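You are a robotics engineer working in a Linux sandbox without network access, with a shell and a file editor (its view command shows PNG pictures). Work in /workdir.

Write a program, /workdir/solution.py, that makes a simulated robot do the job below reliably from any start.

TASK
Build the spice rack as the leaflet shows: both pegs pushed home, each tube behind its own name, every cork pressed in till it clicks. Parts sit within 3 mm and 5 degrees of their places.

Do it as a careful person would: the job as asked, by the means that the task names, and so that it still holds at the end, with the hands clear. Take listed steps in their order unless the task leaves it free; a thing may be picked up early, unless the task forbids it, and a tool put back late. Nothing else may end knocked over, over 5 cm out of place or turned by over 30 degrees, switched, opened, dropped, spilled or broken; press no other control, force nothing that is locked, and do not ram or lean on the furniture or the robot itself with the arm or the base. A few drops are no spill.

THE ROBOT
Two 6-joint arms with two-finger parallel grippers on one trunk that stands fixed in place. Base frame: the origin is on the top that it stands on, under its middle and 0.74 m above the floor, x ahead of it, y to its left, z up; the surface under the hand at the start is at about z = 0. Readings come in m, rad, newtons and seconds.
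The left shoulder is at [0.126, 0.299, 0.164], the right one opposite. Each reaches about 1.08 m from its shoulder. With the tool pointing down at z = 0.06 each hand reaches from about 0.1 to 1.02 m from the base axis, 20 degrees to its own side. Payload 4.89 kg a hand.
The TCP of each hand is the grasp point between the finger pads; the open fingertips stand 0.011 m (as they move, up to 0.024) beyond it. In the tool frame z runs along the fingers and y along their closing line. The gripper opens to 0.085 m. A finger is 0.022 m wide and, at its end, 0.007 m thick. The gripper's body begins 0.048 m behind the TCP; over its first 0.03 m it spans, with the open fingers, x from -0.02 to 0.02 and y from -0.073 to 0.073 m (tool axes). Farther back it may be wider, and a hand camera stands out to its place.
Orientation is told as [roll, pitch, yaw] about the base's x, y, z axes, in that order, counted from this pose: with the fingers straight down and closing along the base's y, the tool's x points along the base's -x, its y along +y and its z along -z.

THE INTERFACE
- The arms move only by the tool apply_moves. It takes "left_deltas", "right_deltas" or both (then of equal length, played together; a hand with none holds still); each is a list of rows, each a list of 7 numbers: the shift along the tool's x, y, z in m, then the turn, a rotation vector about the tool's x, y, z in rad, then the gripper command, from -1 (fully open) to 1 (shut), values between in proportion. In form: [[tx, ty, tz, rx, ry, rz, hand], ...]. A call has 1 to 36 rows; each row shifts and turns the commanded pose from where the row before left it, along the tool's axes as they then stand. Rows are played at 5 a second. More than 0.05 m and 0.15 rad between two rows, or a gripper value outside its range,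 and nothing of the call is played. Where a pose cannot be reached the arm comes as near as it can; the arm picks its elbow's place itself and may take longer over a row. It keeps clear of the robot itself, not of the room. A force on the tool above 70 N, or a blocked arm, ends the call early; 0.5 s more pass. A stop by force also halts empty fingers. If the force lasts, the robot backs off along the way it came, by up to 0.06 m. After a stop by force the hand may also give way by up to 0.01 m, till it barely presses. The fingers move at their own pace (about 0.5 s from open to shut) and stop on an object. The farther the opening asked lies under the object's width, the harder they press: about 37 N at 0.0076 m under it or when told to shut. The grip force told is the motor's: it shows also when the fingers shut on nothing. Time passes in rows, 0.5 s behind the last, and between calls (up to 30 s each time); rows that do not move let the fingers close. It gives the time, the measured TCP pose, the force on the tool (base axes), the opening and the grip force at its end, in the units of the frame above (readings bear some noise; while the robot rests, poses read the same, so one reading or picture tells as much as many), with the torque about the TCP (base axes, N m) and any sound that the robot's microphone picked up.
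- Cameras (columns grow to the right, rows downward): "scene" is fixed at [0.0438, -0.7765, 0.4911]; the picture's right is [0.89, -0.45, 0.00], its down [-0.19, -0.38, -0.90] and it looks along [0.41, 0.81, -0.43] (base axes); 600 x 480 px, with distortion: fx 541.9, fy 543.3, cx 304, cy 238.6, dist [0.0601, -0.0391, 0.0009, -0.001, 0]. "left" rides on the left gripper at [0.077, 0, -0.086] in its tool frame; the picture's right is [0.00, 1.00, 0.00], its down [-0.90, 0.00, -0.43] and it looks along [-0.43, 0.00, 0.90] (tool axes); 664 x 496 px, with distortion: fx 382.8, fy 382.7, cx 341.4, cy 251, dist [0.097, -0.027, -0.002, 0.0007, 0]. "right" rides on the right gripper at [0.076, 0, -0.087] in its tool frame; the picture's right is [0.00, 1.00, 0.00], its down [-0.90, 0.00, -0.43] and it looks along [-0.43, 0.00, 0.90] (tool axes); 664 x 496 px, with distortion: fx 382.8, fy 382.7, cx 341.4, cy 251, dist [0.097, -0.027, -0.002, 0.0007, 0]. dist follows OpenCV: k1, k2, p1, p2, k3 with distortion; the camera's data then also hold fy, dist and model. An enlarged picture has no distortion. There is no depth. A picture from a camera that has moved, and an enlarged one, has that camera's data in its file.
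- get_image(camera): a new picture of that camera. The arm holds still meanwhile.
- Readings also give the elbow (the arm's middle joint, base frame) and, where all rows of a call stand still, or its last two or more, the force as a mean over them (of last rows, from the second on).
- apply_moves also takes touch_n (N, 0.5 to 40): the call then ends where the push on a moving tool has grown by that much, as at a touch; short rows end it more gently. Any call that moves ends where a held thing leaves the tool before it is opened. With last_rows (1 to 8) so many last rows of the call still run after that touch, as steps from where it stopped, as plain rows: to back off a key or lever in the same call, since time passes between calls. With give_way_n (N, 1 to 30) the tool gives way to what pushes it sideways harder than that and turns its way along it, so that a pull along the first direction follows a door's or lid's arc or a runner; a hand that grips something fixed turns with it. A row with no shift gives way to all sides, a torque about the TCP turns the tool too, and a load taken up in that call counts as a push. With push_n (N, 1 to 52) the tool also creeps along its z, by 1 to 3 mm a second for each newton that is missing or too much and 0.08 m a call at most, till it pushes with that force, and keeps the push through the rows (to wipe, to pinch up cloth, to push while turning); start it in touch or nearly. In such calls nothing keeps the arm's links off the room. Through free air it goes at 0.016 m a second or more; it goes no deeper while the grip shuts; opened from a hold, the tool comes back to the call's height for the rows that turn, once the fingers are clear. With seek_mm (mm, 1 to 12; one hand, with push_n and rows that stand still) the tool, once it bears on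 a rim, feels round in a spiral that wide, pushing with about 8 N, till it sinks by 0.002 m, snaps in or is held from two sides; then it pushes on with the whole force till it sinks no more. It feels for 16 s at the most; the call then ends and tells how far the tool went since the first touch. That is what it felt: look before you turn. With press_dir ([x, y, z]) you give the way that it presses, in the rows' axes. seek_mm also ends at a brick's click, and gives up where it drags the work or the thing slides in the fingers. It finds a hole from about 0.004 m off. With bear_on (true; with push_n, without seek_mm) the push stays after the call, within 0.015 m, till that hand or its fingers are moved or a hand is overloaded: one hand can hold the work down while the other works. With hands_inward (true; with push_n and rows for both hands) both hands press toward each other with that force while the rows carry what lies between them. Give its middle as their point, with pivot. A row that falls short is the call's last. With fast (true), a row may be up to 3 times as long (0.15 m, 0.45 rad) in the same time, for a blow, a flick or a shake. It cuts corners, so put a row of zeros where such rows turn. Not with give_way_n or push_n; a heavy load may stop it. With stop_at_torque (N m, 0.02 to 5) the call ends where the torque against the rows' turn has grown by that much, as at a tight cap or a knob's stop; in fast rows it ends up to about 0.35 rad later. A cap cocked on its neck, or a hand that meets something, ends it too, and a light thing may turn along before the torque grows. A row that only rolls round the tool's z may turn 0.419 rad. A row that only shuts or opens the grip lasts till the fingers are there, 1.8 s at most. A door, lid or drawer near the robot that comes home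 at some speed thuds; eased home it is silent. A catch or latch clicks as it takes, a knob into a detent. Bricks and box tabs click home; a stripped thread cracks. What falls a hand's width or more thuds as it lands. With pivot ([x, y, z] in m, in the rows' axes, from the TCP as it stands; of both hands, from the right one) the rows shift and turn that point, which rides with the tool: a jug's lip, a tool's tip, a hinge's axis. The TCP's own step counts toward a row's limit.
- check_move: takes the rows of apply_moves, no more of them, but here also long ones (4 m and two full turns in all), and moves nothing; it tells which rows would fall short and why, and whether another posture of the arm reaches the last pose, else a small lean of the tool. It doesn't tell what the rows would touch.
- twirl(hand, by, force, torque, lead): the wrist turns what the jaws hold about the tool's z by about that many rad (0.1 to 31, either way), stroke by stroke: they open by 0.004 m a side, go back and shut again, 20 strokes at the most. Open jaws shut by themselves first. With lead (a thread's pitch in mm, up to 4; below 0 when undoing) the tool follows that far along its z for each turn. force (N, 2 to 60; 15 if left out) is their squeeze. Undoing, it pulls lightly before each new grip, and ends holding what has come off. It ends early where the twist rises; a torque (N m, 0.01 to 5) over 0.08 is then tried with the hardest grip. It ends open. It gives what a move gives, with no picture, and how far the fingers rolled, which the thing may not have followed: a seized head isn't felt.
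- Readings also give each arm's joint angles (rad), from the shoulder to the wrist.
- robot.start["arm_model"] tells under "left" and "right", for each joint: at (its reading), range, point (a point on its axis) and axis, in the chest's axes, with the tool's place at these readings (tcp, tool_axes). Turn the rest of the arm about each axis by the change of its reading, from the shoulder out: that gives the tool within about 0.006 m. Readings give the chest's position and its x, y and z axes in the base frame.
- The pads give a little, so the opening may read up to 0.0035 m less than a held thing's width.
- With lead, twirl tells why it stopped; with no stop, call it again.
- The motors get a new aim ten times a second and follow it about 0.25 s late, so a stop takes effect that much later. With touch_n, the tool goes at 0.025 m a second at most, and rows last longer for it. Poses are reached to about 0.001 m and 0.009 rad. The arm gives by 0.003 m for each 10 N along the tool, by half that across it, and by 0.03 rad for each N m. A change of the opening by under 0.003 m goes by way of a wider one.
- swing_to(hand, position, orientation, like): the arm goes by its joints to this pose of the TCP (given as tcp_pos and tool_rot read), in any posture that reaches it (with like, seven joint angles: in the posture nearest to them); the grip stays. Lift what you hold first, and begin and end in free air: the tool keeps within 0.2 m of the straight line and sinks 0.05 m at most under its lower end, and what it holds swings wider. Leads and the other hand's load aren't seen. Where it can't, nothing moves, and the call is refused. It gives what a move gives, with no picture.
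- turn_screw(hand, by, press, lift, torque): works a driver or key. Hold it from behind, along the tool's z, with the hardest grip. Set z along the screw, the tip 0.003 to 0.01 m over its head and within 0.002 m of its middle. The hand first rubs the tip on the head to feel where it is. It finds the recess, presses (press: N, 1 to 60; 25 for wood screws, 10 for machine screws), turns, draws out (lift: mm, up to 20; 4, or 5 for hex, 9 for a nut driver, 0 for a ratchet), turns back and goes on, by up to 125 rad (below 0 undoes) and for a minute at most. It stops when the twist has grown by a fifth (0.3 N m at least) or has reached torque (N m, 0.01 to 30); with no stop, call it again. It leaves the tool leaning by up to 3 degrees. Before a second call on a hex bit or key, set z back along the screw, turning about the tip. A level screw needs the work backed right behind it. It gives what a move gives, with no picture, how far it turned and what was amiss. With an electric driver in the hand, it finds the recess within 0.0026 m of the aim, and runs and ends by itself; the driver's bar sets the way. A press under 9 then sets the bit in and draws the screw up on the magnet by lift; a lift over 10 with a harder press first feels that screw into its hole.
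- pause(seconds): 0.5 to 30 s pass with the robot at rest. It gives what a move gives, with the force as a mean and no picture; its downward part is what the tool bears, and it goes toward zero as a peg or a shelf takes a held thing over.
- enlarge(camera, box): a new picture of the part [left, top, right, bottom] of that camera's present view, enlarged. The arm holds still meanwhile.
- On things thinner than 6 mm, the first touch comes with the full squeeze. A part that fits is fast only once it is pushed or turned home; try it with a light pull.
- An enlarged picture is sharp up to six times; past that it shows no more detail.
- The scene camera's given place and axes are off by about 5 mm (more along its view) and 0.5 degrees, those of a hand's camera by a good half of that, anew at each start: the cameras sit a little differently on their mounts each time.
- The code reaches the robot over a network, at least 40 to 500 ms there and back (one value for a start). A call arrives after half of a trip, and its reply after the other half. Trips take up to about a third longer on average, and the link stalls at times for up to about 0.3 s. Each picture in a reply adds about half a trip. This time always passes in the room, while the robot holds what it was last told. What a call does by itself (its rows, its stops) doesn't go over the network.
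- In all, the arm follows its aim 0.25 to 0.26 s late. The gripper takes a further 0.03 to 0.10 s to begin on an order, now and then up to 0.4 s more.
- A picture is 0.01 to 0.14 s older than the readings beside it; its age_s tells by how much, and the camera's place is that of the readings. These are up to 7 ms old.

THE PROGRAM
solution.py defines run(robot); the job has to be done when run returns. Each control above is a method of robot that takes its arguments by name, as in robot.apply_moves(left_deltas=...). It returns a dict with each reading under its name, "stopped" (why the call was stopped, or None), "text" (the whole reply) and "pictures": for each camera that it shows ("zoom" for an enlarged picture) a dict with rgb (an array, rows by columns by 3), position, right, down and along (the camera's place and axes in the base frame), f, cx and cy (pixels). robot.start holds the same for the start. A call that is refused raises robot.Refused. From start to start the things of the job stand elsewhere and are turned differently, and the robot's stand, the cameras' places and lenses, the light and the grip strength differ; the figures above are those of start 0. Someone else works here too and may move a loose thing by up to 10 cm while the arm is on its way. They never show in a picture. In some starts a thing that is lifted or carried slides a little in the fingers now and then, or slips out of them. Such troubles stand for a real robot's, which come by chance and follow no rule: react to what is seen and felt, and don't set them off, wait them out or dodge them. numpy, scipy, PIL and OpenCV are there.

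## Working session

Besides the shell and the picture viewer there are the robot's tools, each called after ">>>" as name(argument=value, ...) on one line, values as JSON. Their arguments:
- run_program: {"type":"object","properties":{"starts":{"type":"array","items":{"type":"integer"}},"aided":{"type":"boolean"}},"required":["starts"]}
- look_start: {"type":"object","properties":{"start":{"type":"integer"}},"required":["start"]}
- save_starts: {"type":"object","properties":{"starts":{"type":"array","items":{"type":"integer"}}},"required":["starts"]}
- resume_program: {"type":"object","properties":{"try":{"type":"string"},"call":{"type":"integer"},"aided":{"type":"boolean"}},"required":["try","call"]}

Start 0 reads:
time_s: 0.0
left_tcp_pos: [0.4001, 0.4521, 0.2741]
left_tool_rot: [0.0, 0.0, 0.0]
left_ft_force: [-0.3, 0.5, -0.1]
left_moment: [-0.03, -0.02, 0.01]
left_finger_gap: 0.085
left_finger_force: 0.0
left_joint angles: [-0.497, -0.428, 0.0, 2.087, 1.66, 1.571, -0.497]
left_elbow: [-0.0897, 0.3293, 0.5519]
right_tcp_pos: [0.5602, -0.0332, 0.3182]
right_tool_rot: [0.0, 0.0, 0.0]
right_ft_force: [0.0, -0.8, -0.6]
right_moment: [0.0, 0.0, 0.0]
right_finger_gap: 0.0852
right_finger_force: 0.0
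right_joint angles: [0.445, 0.3, 0.0, 1.295, 1.597, 1.571, 0.445]
right_elbow: [0.171, -0.3605, 0.5698]
chest position: [0.0, 0.0, 0.1639]
chest axes: [[1.0, 0.0, 0.0], [0.0, 1.0, 0.0], [0.0, 0.0, 1.0]]
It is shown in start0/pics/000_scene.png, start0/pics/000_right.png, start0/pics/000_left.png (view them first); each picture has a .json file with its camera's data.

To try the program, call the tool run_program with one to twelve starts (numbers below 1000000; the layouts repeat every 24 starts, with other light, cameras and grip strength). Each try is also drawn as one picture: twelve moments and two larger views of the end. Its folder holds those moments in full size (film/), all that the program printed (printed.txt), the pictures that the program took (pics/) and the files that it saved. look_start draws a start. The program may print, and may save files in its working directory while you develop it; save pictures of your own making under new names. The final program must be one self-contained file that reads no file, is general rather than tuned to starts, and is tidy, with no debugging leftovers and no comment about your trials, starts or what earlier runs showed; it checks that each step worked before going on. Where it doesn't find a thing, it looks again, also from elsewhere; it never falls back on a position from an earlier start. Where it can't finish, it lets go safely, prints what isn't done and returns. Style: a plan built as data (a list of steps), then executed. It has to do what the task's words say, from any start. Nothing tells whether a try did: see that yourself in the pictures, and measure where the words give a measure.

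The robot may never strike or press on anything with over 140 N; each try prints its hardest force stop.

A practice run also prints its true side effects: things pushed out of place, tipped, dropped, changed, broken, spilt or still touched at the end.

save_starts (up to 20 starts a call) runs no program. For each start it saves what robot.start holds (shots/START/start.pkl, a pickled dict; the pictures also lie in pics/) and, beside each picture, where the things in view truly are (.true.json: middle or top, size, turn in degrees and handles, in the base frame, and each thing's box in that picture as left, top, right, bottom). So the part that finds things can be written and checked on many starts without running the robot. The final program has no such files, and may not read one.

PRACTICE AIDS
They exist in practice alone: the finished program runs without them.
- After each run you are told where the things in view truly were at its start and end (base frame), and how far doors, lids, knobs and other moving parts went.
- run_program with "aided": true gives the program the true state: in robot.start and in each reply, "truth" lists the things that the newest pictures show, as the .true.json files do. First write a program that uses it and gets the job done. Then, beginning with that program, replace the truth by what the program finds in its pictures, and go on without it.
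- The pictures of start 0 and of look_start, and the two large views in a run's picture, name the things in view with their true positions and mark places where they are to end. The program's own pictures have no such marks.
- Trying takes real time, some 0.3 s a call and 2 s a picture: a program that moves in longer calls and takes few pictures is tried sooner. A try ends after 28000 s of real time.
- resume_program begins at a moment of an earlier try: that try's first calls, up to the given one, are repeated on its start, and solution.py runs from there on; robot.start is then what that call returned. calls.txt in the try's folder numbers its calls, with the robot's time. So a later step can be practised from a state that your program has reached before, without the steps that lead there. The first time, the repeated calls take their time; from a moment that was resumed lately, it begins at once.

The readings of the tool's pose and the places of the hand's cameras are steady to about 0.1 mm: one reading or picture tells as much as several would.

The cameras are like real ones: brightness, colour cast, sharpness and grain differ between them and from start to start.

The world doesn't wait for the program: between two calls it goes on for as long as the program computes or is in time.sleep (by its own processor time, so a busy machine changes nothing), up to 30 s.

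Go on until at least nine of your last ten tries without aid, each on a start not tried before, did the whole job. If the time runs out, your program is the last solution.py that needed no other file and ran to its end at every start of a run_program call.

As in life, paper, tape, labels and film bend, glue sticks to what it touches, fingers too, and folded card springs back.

```bash
cd /workdir; ls -laR . | head -50; cat start0/pics/*.json; nproc; free -g; python3 -c "import cv2, scipy, numpy; print(cv2.__version__, scipy.__version__, numpy.__version__)"
```

```text
.:
total 16
drwxr-xr-x  4 agent agent 4096 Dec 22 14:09 .
drwxr-xr-x 22 root  root  4096 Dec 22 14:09 ..
drwxr-xr-x  2 agent agent 4096 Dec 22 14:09 pics
drwxr-xr-x  3 agent agent 4096 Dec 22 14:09 start0

./pics:
total 8
drwxr-xr-x 2 agent agent 4096 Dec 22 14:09 .
drwxr-xr-x 4 agent agent 4096 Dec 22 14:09 ..

./start0:
total 12
drwxr-xr-x 3 agent agent 4096 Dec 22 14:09 .
drwxr-xr-x 4 agent agent 4096 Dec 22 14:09 ..
drwxr-xr-x 2 agent agent 4096 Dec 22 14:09 pics

./start0/pics:
total 1132
drwxr-xr-x 2 agent agent   4096 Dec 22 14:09 .
drwxr-xr-x 3 agent agent   4096 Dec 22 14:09 ..
-rw-r--r-- 1 agent agent    269 Jan  1  1970 000_left.json
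-rw-r--r-- 1 agent agent 381826 Jan  1  1970 000_left.png
-rw-r--r-- 1 agent agent    269 Jan  1  1970 000_right.json
-rw-r--r-- 1 agent agent 366847 Jan  1  1970 000_right.png
-rw-r--r-- 1 agent agent    277 Jan  1  1970 000_scene.json
-rw-r--r-- 1 agent agent 381067 Jan  1  1970 000_scene.png
{"position": [0.3223, 0.4526, 0.3612], "right": [-0.001, 1.0, 0.0006], "down": [0.9026, 0.0006, 0.4305], "along": [0.4305, 0.001, -0.9026], "f": 382.8, "cx": 341.4, "cy": 251.0, "fy": 382.7, "dist": [0.097, -0.027, -0.002, 0.0007, 0], "model": "radial", "age_s": 0.036}{"position": [0.4837, -0.034, 0.4041], "right": [-0.0013, 1.0, 0.0009], "down": [0.9023, 0.0008, 0.431], "along": [0.431, 0.0014, -0.9023], "f": 382.8, "cx": 341.4, "cy": 251.0, "fy": 382.7, "dist": [0.097, -0.027, -0.002, 0.0007, 0], "model": "radial", "age_s": 0.022}{"position": [0.0438, -0.7765, 0.4911], "right": [0.8934, -0.4492, 0.0], "down": [-0.1925, -0.3828, -0.9036], "along": [0.4059, 0.8073, -0.4285], "f": 541.9, "cx": 304.0, "cy": 238.6, "fy": 543.3, "dist": [0.0601, -0.0391, 0.0009, -0.001, 0], "model": "radial", "age_s": 0.043}2
               total        used        free      shared  buff/cache   available
Mem:               3           0           3           0           0           3
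Swap:              0           0           0
4.12.0 1.16.1 2.3.5
```

View /workdir/start0/pics/000_scene.png

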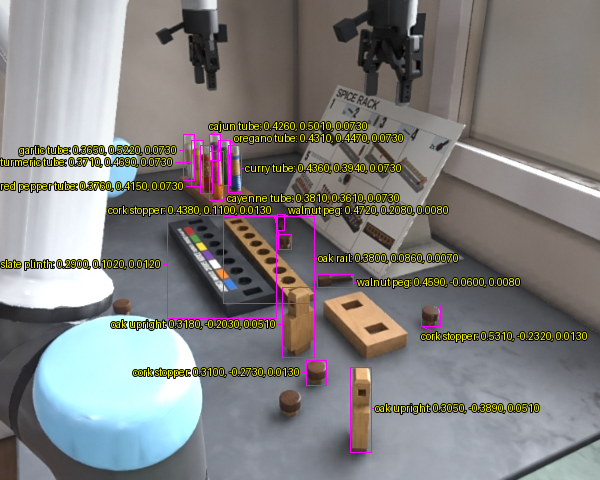

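View /workdir/start0/pics/000_right.png

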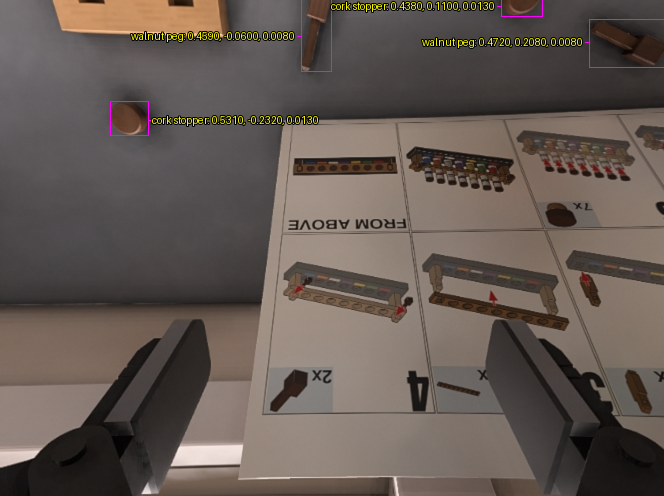

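View /workdir/start0/pics/000_left.png

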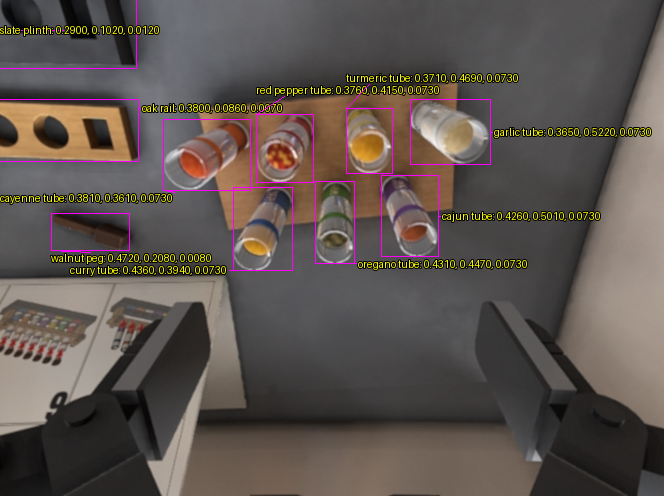

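>>> save_starts(starts=[0,1,2,3,4,5,6,7,8,9,10,11])

```text
shots/0: start.pkl, pics/000_scene.true.json, pics/000_right.true.json, pics/000_left.true.json
shots/1: start.pkl, pics/000_scene.true.json, pics/000_right.true.json, pics/000_left.true.json
shots/2: start.pkl, pics/000_scene.true.json, pics/000_right.true.json, pics/000_left.true.json
shots/3: start.pkl, pics/000_scene.true.json, pics/000_right.true.json, pics/000_left.true.json
shots/4: start.pkl, pics/000_scene.true.json, pics/000_right.true.json, pics/000_left.true.json
shots/5: start.pkl, pics/000_scene.true.json, pics/000_right.true.json, pics/000_left.true.json
shots/6: start.pkl, pics/000_scene.true.json, pics/000_right.true.json, pics/000_left.true.json
shots/7: start.pkl, pics/000_scene.true.json, pics/000_right.true.json, pics/000_left.true.json
shots/8: start.pkl, pics/000_scene.true.json, pics/000_right.true.json, pics/000_left.true.json
shots/9: start.pkl, pics/000_scene.true.json, pics/000_right.true.json, pics/000_left.true.json
shots/10: start.pkl, pics/000_scene.true.json, pics/000_right.true.json, pics/000_left.true.json
shots/11: start.pkl, pics/000_scene.true.json, pics/000_right.true.json, pics/000_left.true.json
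```

>>> look_start(start=1)

```text
time_s: 0.0
left_tcp_pos: [0.4162, 0.4795, 0.2812]
left_tool_rot: [0.0, 0.0, 0.0]
left_ft_force: [0.6, -0.2, -0.1]
left_moment: [0.02, -0.01, 0.01]
left_finger_gap: 0.0851
left_finger_force: 0.1
left_joint angles: [-0.546, -0.374, 0.0, 2.037, 1.665, 1.571, -0.546]
left_elbow: [-0.0715, 0.3343, 0.5581]
right_tcp_pos: [0.4726, 0.0428, 0.264]
right_tool_rot: [0.0, 0.0, 0.001]
right_ft_force: [-0.4, -0.3, 1.0]
right_moment: [-0.01, -0.01, -0.01]
right_finger_gap: 0.0853
right_finger_force: 0.2
right_joint angles: [0.625, 0.284, 0.0, 1.456, 1.74, 1.571, 0.623]
right_elbow: [0.1505, -0.3469, 0.5731]
chest position: [0.0, -0.0, 0.164]
chest axes: [[1.0, 0.0, 0.0], [0.0, 1.0, 0.0], [0.0, 0.0, 1.0]]
pictures: runs/002_start1/pics/000_scene.png, runs/002_start1/pics/000_right.png, runs/002_start1/pics/000_left.png
```

>>> save_starts(starts=[12,13,14,15,16,17,18,19,20,21,22,23])

```text
shots/12: start.pkl, pics/000_scene.true.json, pics/000_right.true.json, pics/000_left.true.json
shots/13: start.pkl, pics/000_scene.true.json, pics/000_right.true.json, pics/000_left.true.json
shots/14: start.pkl, pics/000_scene.true.json, pics/000_right.true.json, pics/000_left.true.json
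shots/15: start.pkl, pics/000_scene.true.json, pics/000_right.true.json, pics/000_left.true.json
shots/16: start.pkl, pics/000_scene.true.json, pics/000_right.true.json, pics/000_left.true.json
shots/17: start.pkl, pics/000_scene.true.json, pics/000_right.true.json, pics/000_left.true.json
shots/18: start.pkl, pics/000_scene.true.json, pics/000_right.true.json, pics/000_left.true.json
shots/19: start.pkl, pics/000_scene.true.json, pics/000_right.true.json, pics/000_left.true.json
shots/20: start.pkl, pics/000_scene.true.json, pics/000_right.true.json, pics/000_left.true.json
shots/21: start.pkl, pics/000_scene.true.json, pics/000_right.true.json, pics/000_left.true.json
shots/22: start.pkl, pics/000_scene.true.json, pics/000_right.true.json, pics/000_left.true.json
shots/23: start.pkl, pics/000_scene.true.json, pics/000_right.true.json, pics/000_left.true.json
```

```bash
cd /workdir; ls shots/0 shots/0/pics; cat shots/0/pics/000_scene.true.json; echo; cat shots/0/pics/000_left.true.json; python3 -c "
import pickle
s=pickle.load(open('shots/0/start.pkl','rb'))
for k,v in s.items():
    if k!='pictures': print(k, v)
for k,v in s['pictures'].items(): print(k,{a:(b if a!='rgb' else b.shape) for a,b in v.items()})
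"
```

```text
shots/0:
pics
start.pkl

shots/0/pics:
000_left.json
000_left.png
000_left.true.json
000_right.json
000_right.png
000_right.true.json
000_scene.json
000_scene.png
000_scene.true.json
{"time_s": 0.0, "things": [{"name": "slate plinth", "centre": [0.29, 0.102, 0.012], "size": [0.36, 0.085, 0.024], "yaw": -89.0, "tilt": 0, "foot_top_z": [0.0, 0.024], "box": [167, 215, 276, 318]}, {"name": "oak upright", "centre": [0.318, -0.203, 0.051], "size": [0.018, 0.044, 0.101], "yaw": 105.0, "tilt": 0, "foot_top_z": [0.0, 0.101], "box": [282, 287, 314, 357]}, {"name": "walnut peg", "centre": [0.472, 0.208, 0.008], "size": [0.016, 0.064, 0.016], "yaw": 157.0, "tilt": 0, "foot_top_z": [0.0, 0.016], "box": [277, 214, 284, 230]}, {"name": "oak upright", "centre": [0.305, -0.389, 0.051], "size": [0.018, 0.044, 0.101], "yaw": -29.0, "tilt": 0, "foot_top_z": [0.0, 0.101], "box": [350, 367, 371, 452]}, {"name": "walnut peg", "centre": [0.459, -0.06, 0.008], "size": [0.016, 0.064, 0.016], "yaw": -107.0, "tilt": 0, "foot_top_z": [0.0, 0.016], "box": [317, 274, 353, 287]}, {"name": "oak rail", "centre": [0.38, 0.086, 0.007], "size": [0.36, 0.044, 0.014], "yaw": -91.0, "tilt": 0, "foot_top_z": [0.0, 0.014], "box": [223, 216, 314, 303]}, {"name": "red pepper tube", "centre": [0.376, 0.415, 0.073], "size": [0.025, 0.024, 0.13], "yaw": -84.0, "tilt": 0, "foot_top_z": [0.008, 0.138], "box": [200, 145, 212, 193]}, {"name": "oregano tube", "centre": [0.431, 0.447, 0.073], "size": [0.025, 0.024, 0.13], "yaw": -84.0, "tilt": 0, "foot_top_z": [0.008, 0.138], "box": [218, 140, 230, 185]}, {"name": "turmeric tube", "centre": [0.371, 0.469, 0.073], "size": [0.025, 0.024, 0.13], "yaw": -84.0, "tilt": 0, "foot_top_z": [0.008, 0.138], "box": [191, 140, 203, 186]}, {"name": "cajun tube", "centre":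 [0.426, 0.501, 0.073], "size": [0.025, 0.024, 0.13], "yaw": -84.0, "tilt": 0, "foot_top_z": [0.008, 0.138], "box": [209, 134, 220, 160]}, {"name": "garlic tube", "centre": [0.365, 0.522, 0.073], "size": [0.025, 0.024, 0.13], "yaw": -84.0, "tilt": 0, "foot_top_z": [0.008, 0.138], "box": [183, 134, 194, 180]}, {"name": "cayenne tube", "centre": [0.381, 0.361, 0.073], "size": [0.025, 0.024, 0.13], "yaw": -84.0, "tilt": 0, "foot_top_z": [0.008, 0.138], "box": [209, 151, 223, 200]}, {"name": "curry tube", "centre": [0.436, 0.394, 0.073], "size": [0.025, 0.024, 0.13], "yaw": -84.0, "tilt": 0, "foot_top_z": [0.008, 0.138], "box": [228, 145, 241, 192]}, {"name": "cork stopper", "centre": [0.438, 0.11, 0.013], "size": [0.027, 0.026, 0.025], "yaw": 73.0, "tilt": 0, "foot_top_z": [0.0, 0.025], "box": [278, 234, 291, 249]}, {"name": "cork stopper", "centre": [0.531, -0.232, 0.013], "size": [0.027, 0.026, 0.025], "yaw": 41.0, "tilt": 0, "foot_top_z": [0.0, 0.025], "box": [421, 305, 440, 326]}, {"name": "cork stopper", "centre": [0.31, -0.273, 0.013], "size": [0.027, 0.026, 0.025], "yaw": -142.0, "tilt": 0, "foot_top_z": [0.0, 0.025], "box": [306, 360, 326, 385]}]}
{"time_s": 0.0, "things": [{"name": "slate plinth", "centre": [0.29, 0.102, 0.012], "size": [0.36, 0.085, 0.024], "yaw": -89.0, "tilt": 0, "foot_top_z": [0.0, 0.024], "box": [-9, -13, 136, 68]}, {"name": "oak upright", "centre": [0.318, -0.203, 0.051], "size": [0.018, 0.044, 0.101], "yaw": 105.0, "tilt": 0, "foot_top_z": [0.0, 0.101]}, {"name": "walnut peg", "centre": [0.472, 0.208, 0.008], "size": [0.016, 0.064, 0.016], "yaw": 157.0, "tilt": 0, "foot_top_z": [0.0, 0.016], "box": [51, 213, 129, 250]}, {"name": "oak upright", "centre": [0.305, -0.389, 0.051], "size": [0.018, 0.044, 0.101], "yaw": -29.0, "tilt": 0, "foot_top_z":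 [0.0, 0.101]}, {"name": "walnut peg", "centre": [0.459, -0.06, 0.008], "size": [0.016, 0.064, 0.016], "yaw": -107.0, "tilt": 0, "foot_top_z": [0.0, 0.016]}, {"name": "oak rail", "centre": [0.38, 0.086, 0.007], "size": [0.36, 0.044, 0.014], "yaw": -91.0, "tilt": 0, "foot_top_z": [0.0, 0.014], "box": [-5, 99, 138, 161]}, {"name": "red pepper tube", "centre": [0.376, 0.415, 0.073], "size": [0.025, 0.024, 0.13], "yaw": -84.0, "tilt": 0, "foot_top_z": [0.008, 0.138], "box": [256, 114, 313, 182]}, {"name": "oregano tube", "centre": [0.431, 0.447, 0.073], "size": [0.025, 0.024, 0.13], "yaw": -84.0, "tilt": 0, "foot_top_z": [0.008, 0.138], "box": [315, 181, 354, 263]}, {"name": "turmeric tube", "centre": [0.371, 0.469, 0.073], "size": [0.025, 0.024, 0.13], "yaw": -84.0, "tilt": 0, "foot_top_z": [0.008, 0.138], "box": [346, 108, 392, 173]}, {"name": "cajun tube", "centre": [0.426, 0.501, 0.073], "size": [0.025, 0.024, 0.13], "yaw": -84.0, "tilt": 0, "foot_top_z": [0.008, 0.138], "box": [381, 175, 438, 256]}, {"name": "garlic tube", "centre": [0.365, 0.522, 0.073], "size": [0.025, 0.024, 0.13], "yaw": -84.0, "tilt": 0, "foot_top_z": [0.008, 0.138], "box": [410, 99, 490, 164]}, {"name": "cayenne tube", "centre": [0.381, 0.361, 0.073], "size": [0.025, 0.024, 0.13], "yaw": -84.0, "tilt": 0, "foot_top_z": [0.008, 0.138], "box": [163, 119, 250, 190]}, {"name": "curry tube", "centre": [0.436, 0.394, 0.073], "size": [0.025, 0.024, 0.13], "yaw": -84.0, "tilt": 0, "foot_top_z": [0.008, 0.138], "box": [233, 187, 292, 270]}, {"name": "cork stopper", "centre": [0.438, 0.11, 0.013], "size": [0.027, 0.026, 0.025], "yaw": 73.0, "tilt": 0, "foot_top_z": [0.0, 0.025]}, {"name": "cork stopper", "centre": [0.531, -0.232, 0.013], "size": [0.027, 0.026, 0.025], "yaw": 41.0, "tilt": 0, "foot_top_z": [0.0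, 0.025]}, {"name": "cork stopper", "centre": [0.31, -0.273, 0.013], "size": [0.027, 0.026, 0.025], "yaw": -142.0, "tilt": 0, "foot_top_z": [0.0, 0.025]}]}stopped None
text time_s: 0.0
left_tcp_pos: [0.4001, 0.4521, 0.2741]
left_tool_rot: [0.0, 0.0, 0.0]
left_ft_force: [-0.3, 0.5, -0.1]
left_moment: [-0.03, -0.02, 0.01]
left_finger_gap: 0.085
left_finger_force: 0.0
left_joint angles: [-0.497, -0.428, 0.0, 2.087, 1.66, 1.571, -0.497]
left_elbow: [-0.0897, 0.3293, 0.5519]
right_tcp_pos: [0.5602, -0.0332, 0.3182]
right_tool_rot: [0.0, 0.0, 0.0]
right_ft_force: [0.0, -0.8, -0.6]
right_moment: [0.0, 0.0, 0.0]
right_finger_gap: 0.0852
right_finger_force: 0.0
right_joint angles: [0.445, 0.3, 0.0, 1.295, 1.597, 1.571, 0.445]
right_elbow: [0.171, -0.3605, 0.5698]
chest position: [0.0, 0.0, 0.1639]
chest axes: [[1.0, 0.0, 0.0], [0.0, 1.0, 0.0], [0.0, 0.0, 1.0]]
time_s 0.0
left_tcp_pos [0.4001, 0.4521, 0.2741]
left_tool_rot [0.0, 0.0, 0.0]
left_ft_force [-0.3, 0.5, -0.1]
left_moment [-0.03, -0.02, 0.01]
left_finger_gap 0.085
left_finger_force 0.0
left_joint angles [-0.497, -0.428, 0.0, 2.087, 1.66, 1.571, -0.497]
left_elbow [-0.0897, 0.3293, 0.5519]
right_tcp_pos [0.5602, -0.0332, 0.3182]
right_tool_rot [0.0, 0.0, 0.0]
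right_ft_force [0.0, -0.8, -0.6]
right_moment [0.0, 0.0, 0.0]
right_finger_gap 0.0852
right_finger_force 0.0
right_joint angles [0.445, 0.3, 0.0, 1.295, 1.597, 1.571, 0.445]
right_elbow [0.171, -0.3605, 0.5698]
chest position [0.0, 0.0, 0.1639]
chest axes [[1.0, 0.0, 0.0], [0.0, 1.0, 0.0], [0.0, 0.0, 1.0]]
arm_model {'left': {'at': [-0.49672, -0.42691, 0.0, 2.08689, 1.65998, 1.5708, -0.49672], 'range': [[-2.96706, 2.96706], [-1.65806, 1.95477], [0.0, 0.0], [0.03491, 2.86234], [-1.15192, 4.76475], [-2.96706, 2.96706], [-3.05433, 3.05433]], 'point': [[0.06, 0.42, 0.0], [0.1258, 0.2987, 0.0], [0.1258, 0.2987, 0.0], [-0.0914, 0.33, 0.3869], [0.2519, 0.516, 0.352], [0.3124, 0.4044, 0.352], [0.4003, 0.452, 0.252]], 'axis': [[0.0, 0.0, -1.0], [-0.4765, 0.8792, 0.0], [0.0, 0.0, 0.0], [-0.4765, 0.8792, 0.0], [0.4765, -0.8792, 0.0], [0.8792, 0.4765, 0.0001], [-0.0001, 0.0, 1.0]], 'slides': [False, False, False, False, False, False, False], 'tcp': [0.4003, 0.452, 0.11], 'tool_axes': [[-1.0, 0.0, -0.0001], [0.0, 1.0, 0.0], [0.0001, 0.0, -1.0]]}, 'right': {'at': [0.44471, 0.30055, 0.0, 1.29538, 1.5968, 1.57097, 0.44454], 'range': [[-2.96706, 2.96706], [-1.65806, 1.95477], [0.0, 0.0], [0.03491, 2.86234], [-1.15192, 4.76475], [-2.96706, 2.96706], [-3.05433, 3.05433]], 'point': [[0.06, -0.42, 0.0], [0.0006, -0.2954, 0.0], [0.0006, -0.2954, 0.0], [0.1706, -0.3596, 0.406], [0.5243, -0.1909, 0.3962], [0.4697, -0.0763, 0.3962], [0.56, -0.0332, 0.2962]], 'axis': [[0.0, 0.0, 1.0], [-0.4303, 0.9027, 0.0], [0.0, 0.0, 0.0], [-0.4303, 0.9027, 0.0], [0.4303, -0.9027, 0.0], [-0.9027, -0.4303, -0.0009], [0.0008, 0.0002, -1.0]], 'slides': [False, False, False, False, False, False, False], 'tcp': [0.5601, -0.0332, 0.1542], 'tool_axes': [[-1.0, -0.0002, -0.0008], [-0.0002, 1.0, 0.0002], [0.0008, 0.0002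, -1.0]]}}
scene {'position': array([ 0.0438, -0.7765,  0.4911]), 'right': array([ 0.8934, -0.4492,  0.    ]), 'down': array([-0.1925, -0.3828, -0.9036]), 'along': array([ 0.4059,  0.8073, -0.4285]), 'f': 541.9, 'cx': 304.0, 'cy': 238.6, 'fy': 543.3, 'dist': array([ 0.0601, -0.0391,  0.0009, -0.001 ,  0.    ]), 'model': 'radial', 'age_s': 0.043, 'rgb': (480, 600, 3)}
right {'position': array([ 0.4837, -0.034 ,  0.4041]), 'right': array([-1.3e-03,  1.0e+00,  9.0e-04]), 'down': array([9.023e-01, 8.000e-04, 4.310e-01]), 'along': array([ 0.431 ,  0.0014, -0.9023]), 'f': 382.8, 'cx': 341.4, 'cy': 251.0, 'fy': 382.7, 'dist': array([ 0.097 , -0.027 , -0.002 ,  0.0007,  0.    ]), 'model': 'radial', 'age_s': 0.022, 'rgb': (496, 664, 3)}
left {'position': array([0.3223, 0.4526, 0.3612]), 'right': array([-1.e-03,  1.e+00,  6.e-04]), 'down': array([9.026e-01, 6.000e-04, 4.305e-01]), 'along': array([ 0.4305,  0.001 , -0.9026]), 'f': 382.8, 'cx': 341.4, 'cy': 251.0, 'fy': 382.7, 'dist': array([ 0.097 , -0.027 , -0.002 ,  0.0007,  0.    ]), 'model': 'radial', 'age_s': 0.036, 'rgb': (496, 664, 3)}
```

```bash
cd /workdir; mkdir -p dev; python3 -c "
import cv2, numpy as np
for g in range(4):
    ims=[cv2.imread(f'shots/{i}/pics/000_scene.png') for i in range(g*6,g*6+6)]
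    cv2.imwrite(f'dev/m{g}.png', np.vstack([np.hstack(ims[:3]),np.hstack(ims[3:])]))
"
python3 - <<'E'
import json,pickle
for i in range(24):
    s=pickle.load(open(f'/workdir/shots/{i}/start.pkl','rb'))
    t=json.load(open(f'/workdir/shots/{i}/pics/000_scene.true.json'))
    print(i,'L',s['left_tcp_pos'],'R',s['right_tcp_pos'],'chest',s['chest position'],'cam',s['pictures']['scene']['position'])
    print('   ',' | '.join(f"{x['name'].replace(' tube','').replace('oak ','').replace('walnut ','').replace(' stopper','').replace('slate ','')} {x['centre'][0]:.2f},{x['centre'][1]:.2f},{x['yaw']:.0f}" for x in t['things']))
E
```

```text
0 L [0.4001, 0.4521, 0.2741] R [0.5602, -0.0332, 0.3182] chest [0.0, 0.0, 0.1639] cam [ 0.0438 -0.7765  0.4911]
    plinth 0.29,0.10,-89 | upright 0.32,-0.20,105 | peg 0.47,0.21,157 | upright 0.30,-0.39,-29 | peg 0.46,-0.06,-107 | rail 0.38,0.09,-91 | red pepper 0.38,0.41,-84 | oregano 0.43,0.45,-84 | turmeric 0.37,0.47,-84 | cajun 0.43,0.50,-84 | garlic 0.36,0.52,-84 | cayenne 0.38,0.36,-84 | curry 0.44,0.39,-84 | cork 0.44,0.11,73 | cork 0.53,-0.23,41 | cork 0.31,-0.27,-142
1 L [0.4162, 0.4795, 0.2812] R [0.4726, 0.0428, 0.264] chest [0.0, -0.0, 0.164] cam [-0.0095 -0.7159  0.6641]
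    plinth 0.23,0.11,-94 | upright 0.45,-0.38,-153 | peg 0.44,0.22,-164 | upright 0.27,-0.30,-23 | peg 0.45,0.03,-100 | rail 0.36,0.11,-87 | red pepper 0.41,0.39,-55 | oregano 0.44,0.44,-55 | turmeric 0.38,0.43,-55 | cajun 0.41,0.49,-55 | garlic 0.35,0.48,-55 | cayenne 0.44,0.34,-55 | curry 0.47,0.40,-55 | cork 0.54,-0.18,-65 | cork 0.19,-0.22,-59 | cork 0.49,-0.06,97
2 L [0.5707, 0.2847, 0.2861] R [0.5308, -0.1822, 0.286] chest [0.0003, -0.0001, 0.1641] cam [ 0.1114 -0.0986  1.0952]
    plinth 0.29,0.01,-87 | upright 0.20,-0.05,119 | peg 0.49,0.06,-79 | upright 0.12,-0.07,51 | peg 0.47,-0.13,-90 | rail 0.39,-0.03,93 | red pepper 0.41,0.25,-94 | oregano 0.47,0.28,-94 | turmeric 0.41,0.31,-94 | cajun 0.47,0.33,-94 | garlic 0.42,0.36,-94 | cayenne 0.41,0.20,-94 | curry 0.47,0.22,-94 | cork 0.19,0.01,65 | cork 0.32,-0.52,59 | cork 0.51,-0.40,78
3 L [0.3267, 0.4561, 0.2834] R [0.4745, -0.0145, 0.2747] chest [0.0002, 0.0, 0.164] cam [ 0.0425 -0.7786  0.5053]
    plinth 0.30,0.10,-90 | upright 0.51,-0.18,-29 | peg 0.47,0.23,24 | upright 0.11,-0.15,-33 | peg 0.47,0.08,-86 | rail 0.39,0.11,-89 | red pepper 0.32,0.43,-106 | oregano 0.38,0.44,-106 | turmeric 0.33,0.48,-106 | cajun 0.40,0.49,-106 | garlic 0.35,0.53,-106 | cayenne 0.30,0.38,-106 | curry 0.36,0.39,-106 | cork 0.20,0.10,99 | cork 0.28,-0.38,33 | cork 0.34,-0.25,14
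4 L [0.6028, 0.3686, 0.2698] R [0.6536, -0.2821, 0.2697] chest [-0.0, -0.0, 0.1641] cam [ 0.0868 -0.7294  0.673 ]
    plinth 0.28,-0.02,-86 | upright 0.20,-0.33,-12 | peg 0.47,0.12,-78 | upright 0.52,-0.36,26 | peg 0.47,-0.06,-105 | rail 0.39,0.02,-89 | red pepper 0.36,0.30,-60 | oregano 0.39,0.35,-60 | turmeric 0.33,0.35,-60 | cajun 0.36,0.40,-60 | garlic 0.30,0.39,-60 | cayenne 0.38,0.25,-60 | curry 0.42,0.31,-60 | cork 0.45,-0.15,80 | cork 0.28,-0.41,127 | cork 0.28,-0.28,-157
5 L [0.34, 0.4465, 0.2699] R [0.384, 0.0587, 0.2807] chest [0.0, 0.0, 0.164] cam [ 0.0384 -0.7834  0.4317]
    plinth 0.30,0.10,-90 | upright 0.38,-0.10,90 | peg 0.47,0.20,-62 | upright 0.52,-0.27,-55 | peg 0.47,-0.01,21 | rail 0.39,0.10,-87 | red pepper 0.32,0.43,-67 | oregano 0.36,0.48,-67 | turmeric 0.29,0.48,-67 | cajun 0.34,0.53,-67 | garlic 0.27,0.53,-67 | cayenne 0.34,0.38,-67 | curry 0.38,0.43,-67 | cork 0.22,0.08,39 | cork 0.46,-0.35,-55 | cork 0.34,-0.18,-58
6 L [0.4961, 0.2624, 0.3373] R [0.6534, -0.2821, 0.2717] chest [-0.0001, 0.0, 0.1639] cam [0.0529 0.125  1.0854]
    plinth 0.31,0.00,-93 | upright 0.20,-0.05,128 | peg 0.47,0.17,-6 | upright 0.33,-0.38,2 | peg 0.48,-0.07,-88 | rail 0.41,0.01,-88 | red pepper 0.36,0.32,-75 | oregano 0.41,0.36,-75 | turmeric 0.34,0.37,-75 | cajun 0.39,0.42,-75 | garlic 0.33,0.43,-75 | cayenne 0.37,0.27,-75 | curry 0.42,0.31,-75 | cork 0.33,-0.21,-85 | cork 0.47,-0.18,-106 | cork 0.53,-0.43,-158
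7 L [0.4116, 0.4684, 0.2837] R [0.4738, -0.0347, 0.3009] chest [-0.0001, 0.0001, 0.1639] cam [-0.5681 -0.7478  1.3695]
    plinth 0.27,0.11,-91 | upright 0.31,-0.23,-18 | peg 0.46,0.10,-31 | upright 0.18,-0.22,25 | peg 0.47,0.01,62 | rail 0.38,0.09,-83 | red pepper 0.32,0.40,-101 | oregano 0.38,0.42,-101 | turmeric 0.33,0.46,-101 | cajun 0.39,0.47,-101 | garlic 0.34,0.51,-101 | cayenne 0.31,0.35,-101 | curry 0.37,0.37,-101 | cork 0.25,-0.17,154 | cork 0.15,0.08,-81 | cork 0.53,-0.27,9
8 L [0.5713, 0.4664, 0.3224] R [0.4739, 0.0252, 0.2717] chest [-0.0001, -0.0, 0.1641] cam [ 0.0522 -0.0223  1.0478]
    plinth 0.29,0.10,-88 | upright 0.21,-0.17,120 | peg 0.47,0.22,-102 | upright 0.36,-0.14,-7 | peg 0.48,0.04,105 | rail 0.40,0.08,-90 | red pepper 0.35,0.38,-72 | oregano 0.40,0.43,-72 | turmeric 0.33,0.43,-72 | cajun 0.38,0.48,-72 | garlic 0.32,0.48,-72 | cayenne 0.37,0.33,-72 | curry 0.41,0.38,-72 | cork 0.18,0.14,-179 | cork 0.13,0.03,58 | cork 0.52,-0.24,2
9 L [0.5609, 0.4966, 0.3424] R [0.4727, -0.0441, 0.2855] chest [-0.0001, 0.0, 0.164] cam [0.0631 0.2502 1.1285]
    plinth 0.21,0.06,-94 | upright 0.13,-0.30,-40 | peg 0.49,0.17,-54 | upright 0.21,-0.28,-79 | peg 0.48,-0.02,-135 | rail 0.40,0.09,-89 | red pepper 0.29,0.39,-96 | oregano 0.35,0.41,-96 | turmeric 0.30,0.45,-96 | cajun 0.36,0.47,-96 | garlic 0.30,0.50,-96 | cayenne 0.29,0.34,-96 | curry 0.35,0.36,-96 | cork 0.31,-0.13,78 | cork 0.31,-0.01,115 | cork 0.18,-0.23,10
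10 L [0.4957, 0.2631, 0.2653] R [0.6189, -0.1514, 0.2715] chest [-0.0001, 0.0, 0.164] cam [ 0.1059 -0.7849  0.6623]
    plinth 0.29,0.01,-89 | upright 0.20,-0.09,4 | peg 0.48,0.14,-62 | upright 0.34,-0.21,-43 | peg 0.49,-0.07,-103 | rail 0.41,0.00,-89 | red pepper 0.40,0.30,-101 | oregano 0.46,0.31,-101 | turmeric 0.41,0.35,-101 | cajun 0.47,0.37,-101 | garlic 0.42,0.40,-101 | cayenne 0.39,0.24,-101 | curry 0.45,0.26,-101 | cork 0.15,-0.32,-11 | cork 0.51,-0.25,33 | cork 0.40,-0.40,-17
11 L [0.6283, 0.3143, 0.3203] R [0.5898, -0.1394, 0.3097] chest [-0.0, 0.0001, 0.164] cam [ 0.0533 -0.8468  0.5132]
    plinth 0.28,-0.00,-95 | upright 0.46,-0.19,-139 | peg 0.48,0.11,-98 | upright 0.65,-0.31,-155 | peg 0.48,-0.05,-34 | rail 0.39,0.01,-89 | red pepper 0.40,0.28,-76 | oregano 0.45,0.32,-76 | turmeric 0.38,0.34,-76 | cajun 0.43,0.38,-76 | garlic 0.37,0.39,-76 | cayenne 0.41,0.23,-76 | curry 0.46,0.27,-76 | cork 0.18,-0.11,61 | cork 0.22,-0.39,85 | cork 0.31,-0.31,64
12 L [0.5205, 0.2095, 0.2443] R [0.5889, -0.1761, 0.3251] chest [-0.0, -0.0001, 0.1639] cam [-0.05   -0.7658  0.7105]
    plinth 0.29,0.00,-92 | upright 0.26,-0.23,-1 | peg 0.45,0.01,34 | upright 0.45,-0.17,-133 | peg 0.40,-0.11,114 | rail 0.13,0.12,-80 | red pepper 0.37,0.28,-74 | oregano 0.42,0.32,-74 | turmeric 0.36,0.33,-74 | cajun 0.41,0.38,-74 | cayenne 0.39,0.23,-74 | curry 0.43,0.27,-74 | cork 0.22,-0.33,-83 | cork 0.55,-0.34,-176 | cork 0.33,-0.39,-13 | cork 0.32,-0.47,-49
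13 L [0.4387, 0.481, 0.286] R [0.6534, -0.282, 0.2719] chest [0.0001, -0.0, 0.164] cam [0.0725 0.3068 1.0608]
    plinth 0.16,0.13,-176 | upright 0.35,-0.18,-97 | peg 0.47,-0.02,-132 | upright 0.22,-0.10,73 | peg 0.49,-0.14,87 | rail 0.40,0.05,-90 | red pepper 0.35,0.37,-111 | oregano 0.41,0.38,-111 | turmeric 0.37,0.42,-111 | cajun 0.43,0.43,-111 | garlic 0.39,0.47,-111 | cayenne 0.33,0.32,-111 | curry 0.39,0.33,-111 | cork 0.32,-0.03,-120 | cork 0.28,-0.20,-75 | cork 0.22,0.03,-62
14 L [0.4628, 0.5928, 0.307] R [0.4746, 0.0145, 0.3222] chest [-0.0001, -0.0002, 0.164] cam [0.0789 0.0894 1.1086]
    plinth 0.30,0.12,-88 | upright 0.22,-0.12,-18 | peg 0.47,0.23,6 | upright 0.47,-0.03,-129 | peg 0.48,0.07,-118 | rail 0.40,0.10,-87 | red pepper 0.30,0.43,-75 | oregano 0.35,0.47,-75 | turmeric 0.29,0.48,-75 | cajun 0.34,0.53,-75 | garlic 0.28,0.54,-75 | cayenne 0.32,0.38,-75 | curry 0.37,0.42,-75 | cork 0.50,-0.16,-102 | cork 0.17,0.04,33 | cork 0.51,-0.09,-11
15 L [0.5055, 0.4785, 0.3028] R [0.5506, -0.1086, 0.2615] chest [-0.0, 0.0, 0.164] cam [0.0553 0.0203 1.0718]
    plinth 0.33,0.07,-98 | upright 0.22,0.02,-39 | peg 0.45,0.24,113 | upright 0.35,-0.16,21 | peg 0.46,-0.05,178 | rail 0.13,0.13,-91 | red pepper 0.39,0.39,-91 | oregano 0.45,0.42,-91 | turmeric 0.39,0.45,-91 | cajun 0.45,0.47,-91 | garlic 0.39,0.50,-91 | cayenne 0.39,0.34,-91 | curry 0.45,0.37,-91 | cork 0.25,-0.17,-116 | cork 0.24,-0.07,177 | cork 0.18,-0.28,-80
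16 L [0.5361, 0.4628, 0.2777] R [0.3884, 0.004, 0.2199] chest [0.0003, -0.0002, 0.164] cam [ 0.0589 -0.7873  0.4954]
    plinth 0.25,0.11,-91 | peg 0.49,0.24,164 | upright 0.54,-0.26,-104 | peg 0.48,0.04,-97 | rail 0.38,0.12,99 | red pepper 0.38,0.41,-98 | oregano 0.44,0.43,-98 | turmeric 0.39,0.46,-98 | cajun 0.45,0.48,-98 | garlic 0.40,0.52,-98 | cayenne 0.37,0.35,-98 | curry 0.43,0.37,-98 | cork 0.18,-0.15,159 | cork 0.49,-0.04,65 | cork 0.20,-0.26,-136 | cork 0.40,-0.36,-77
17 L [0.5655, 0.3512, 0.2853] R [0.539, -0.1549, 0.3327] chest [-0.0, -0.0, 0.1638] cam [0.0459 0.0272 1.0572]
    plinth 0.21,0.09,-86 | upright 0.21,-0.36,122 | peg 0.46,0.16,170 | upright 0.42,-0.43,-152 | peg 0.47,-0.12,-157 | rail 0.40,0.01,-86 | red pepper 0.37,0.30,-68 | oregano 0.41,0.35,-68 | turmeric 0.34,0.35,-68 | cajun 0.39,0.40,-68 | garlic 0.33,0.41,-68 | cayenne 0.39,0.26,-68 | curry 0.43,0.30,-68 | cork 0.28,-0.14,137 | cork 0.20,-0.22,-51 | cork 0.32,-0.09,-103
18 L [0.583, 0.4352, 0.3406] R [0.6534, -0.282, 0.2717] chest [0.0001, -0.0, 0.1639] cam [0.0758 0.2996 1.0979]
    plinth 0.19,0.08,79 | upright 0.41,-0.20,63 | peg 0.41,0.05,-75 | upright 0.29,-0.28,126 | peg 0.45,-0.02,-63 | rail 0.33,-0.03,90 | red pepper 0.33,0.33,-89 | oregano 0.39,0.36,-89 | turmeric 0.33,0.38,-89 | cajun 0.39,0.41,-89 | garlic 0.33,0.44,-89 | cayenne 0.33,0.28,-89 | curry 0.39,0.30,-89 | cork 0.43,-0.07,93 | cork 0.15,-0.27,-89 | cork 0.18,-0.40,-163
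19 L [0.5963, 0.4585, 0.241] R [0.6535, -0.2821, 0.2719] chest [-0.0001, -0.0001, 0.1641] cam [ 0.0449 -0.7909  0.4025]
    plinth 0.30,0.05,-91 | upright 0.21,0.05,79 | peg 0.49,0.08,-118 | upright 0.24,-0.19,-122 | peg 0.47,-0.03,-44 | rail 0.40,0.07,-90 | red pepper 0.34,0.36,-85 | oregano 0.40,0.40,-85 | turmeric 0.34,0.42,-85 | cajun 0.39,0.45,-85 | garlic 0.33,0.47,-85 | cayenne 0.35,0.31,-85 | curry 0.40,0.34,-85 | cork 0.19,-0.07,-74 | cork 0.50,-0.26,-115 | cork 0.37,-0.36,70
20 L [0.5543, 0.4052, 0.3292] R [0.552, -0.1001, 0.3382] chest [-0.0002, 0.0001, 0.1641] cam [ 0.0876 -0.8277  0.7278]
    plinth 0.19,0.10,87 | upright 0.21,-0.28,-20 | peg 0.45,0.10,21 | upright 0.62,-0.26,158 | peg 0.48,-0.06,34 | rail 0.36,-0.02,-97 | red pepper 0.36,0.30,-80 | oregano 0.41,0.33,-80 | turmeric 0.35,0.35,-80 | cajun 0.40,0.39,-80 | garlic 0.34,0.40,-80 | cayenne 0.37,0.24,-80 | curry 0.42,0.28,-80 | cork 0.36,-0.34,1 | cork 0.40,-0.45,87 | cork 0.22,-0.13,-156
21 L [0.4915, 0.5037, 0.3299] R [0.5542, -0.0879, 0.282] chest [-0.0, -0.0, 0.1639] cam [0.0251 0.0579 1.0615]
    plinth 0.31,0.11,-87 | upright 0.47,-0.33,-98 | peg 0.47,0.25,-143 | upright 0.27,-0.28,106 | peg 0.47,0.01,-149 | rail 0.40,0.09,-91 | red pepper 0.41,0.37,-90 | oregano 0.47,0.40,-90 | turmeric 0.41,0.43,-90 | cajun 0.46,0.46,-90 | garlic 0.41,0.48,-90 | cayenne 0.41,0.32,-90 | curry 0.47,0.35,-90 | cork 0.21,0.12,-119 | cork 0.12,-0.12,10 | cork 0.12,-0.31,-13
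22 L [0.3944, 0.5136, 0.3388] R [0.5613, -0.0036, 0.3117] chest [0.0001, -0.0001, 0.1639] cam [-0.0478  0.1897  1.0331]
    plinth 0.25,0.12,-87 | upright 0.36,-0.37,14 | peg 0.44,0.22,25 | upright 0.60,-0.16,-157 | peg 0.45,0.03,-19 | rail 0.35,0.12,-90 | red pepper 0.38,0.40,-82 | oregano 0.43,0.44,-82 | turmeric 0.37,0.46,-82 | cajun 0.42,0.49,-82 | garlic 0.36,0.51,-82 | cayenne 0.39,0.35,-82 | curry 0.44,0.39,-82 | cork 0.28,-0.24,-134 | cork 0.42,-0.30,23 | cork 0.11,-0.22,-176
23 L [0.2814, 0.6093, 0.3199] R [0.3882, -0.0019, 0.3479] chest [0.0001, -0.0001, 0.164] cam [-0.0939  0.0103  0.843 ]
    plinth 0.30,0.11,-91 | upright 0.30,-0.21,149 | peg 0.46,0.11,63 | upright 0.36,-0.19,-85 | peg 0.47,-0.05,179 | rail 0.39,0.11,-90 | red pepper 0.34,0.44,-112 | oregano 0.40,0.45,-112 | turmeric 0.36,0.49,-112 | cajun 0.42,0.50,-112 | garlic 0.38,0.54,-112 | cayenne 0.32,0.39,-112 | curry 0.38,0.40,-112 | cork 0.36,-0.33,-172 | cork 0.15,-0.06,-178 | cork 0.17,0.05,-131
```

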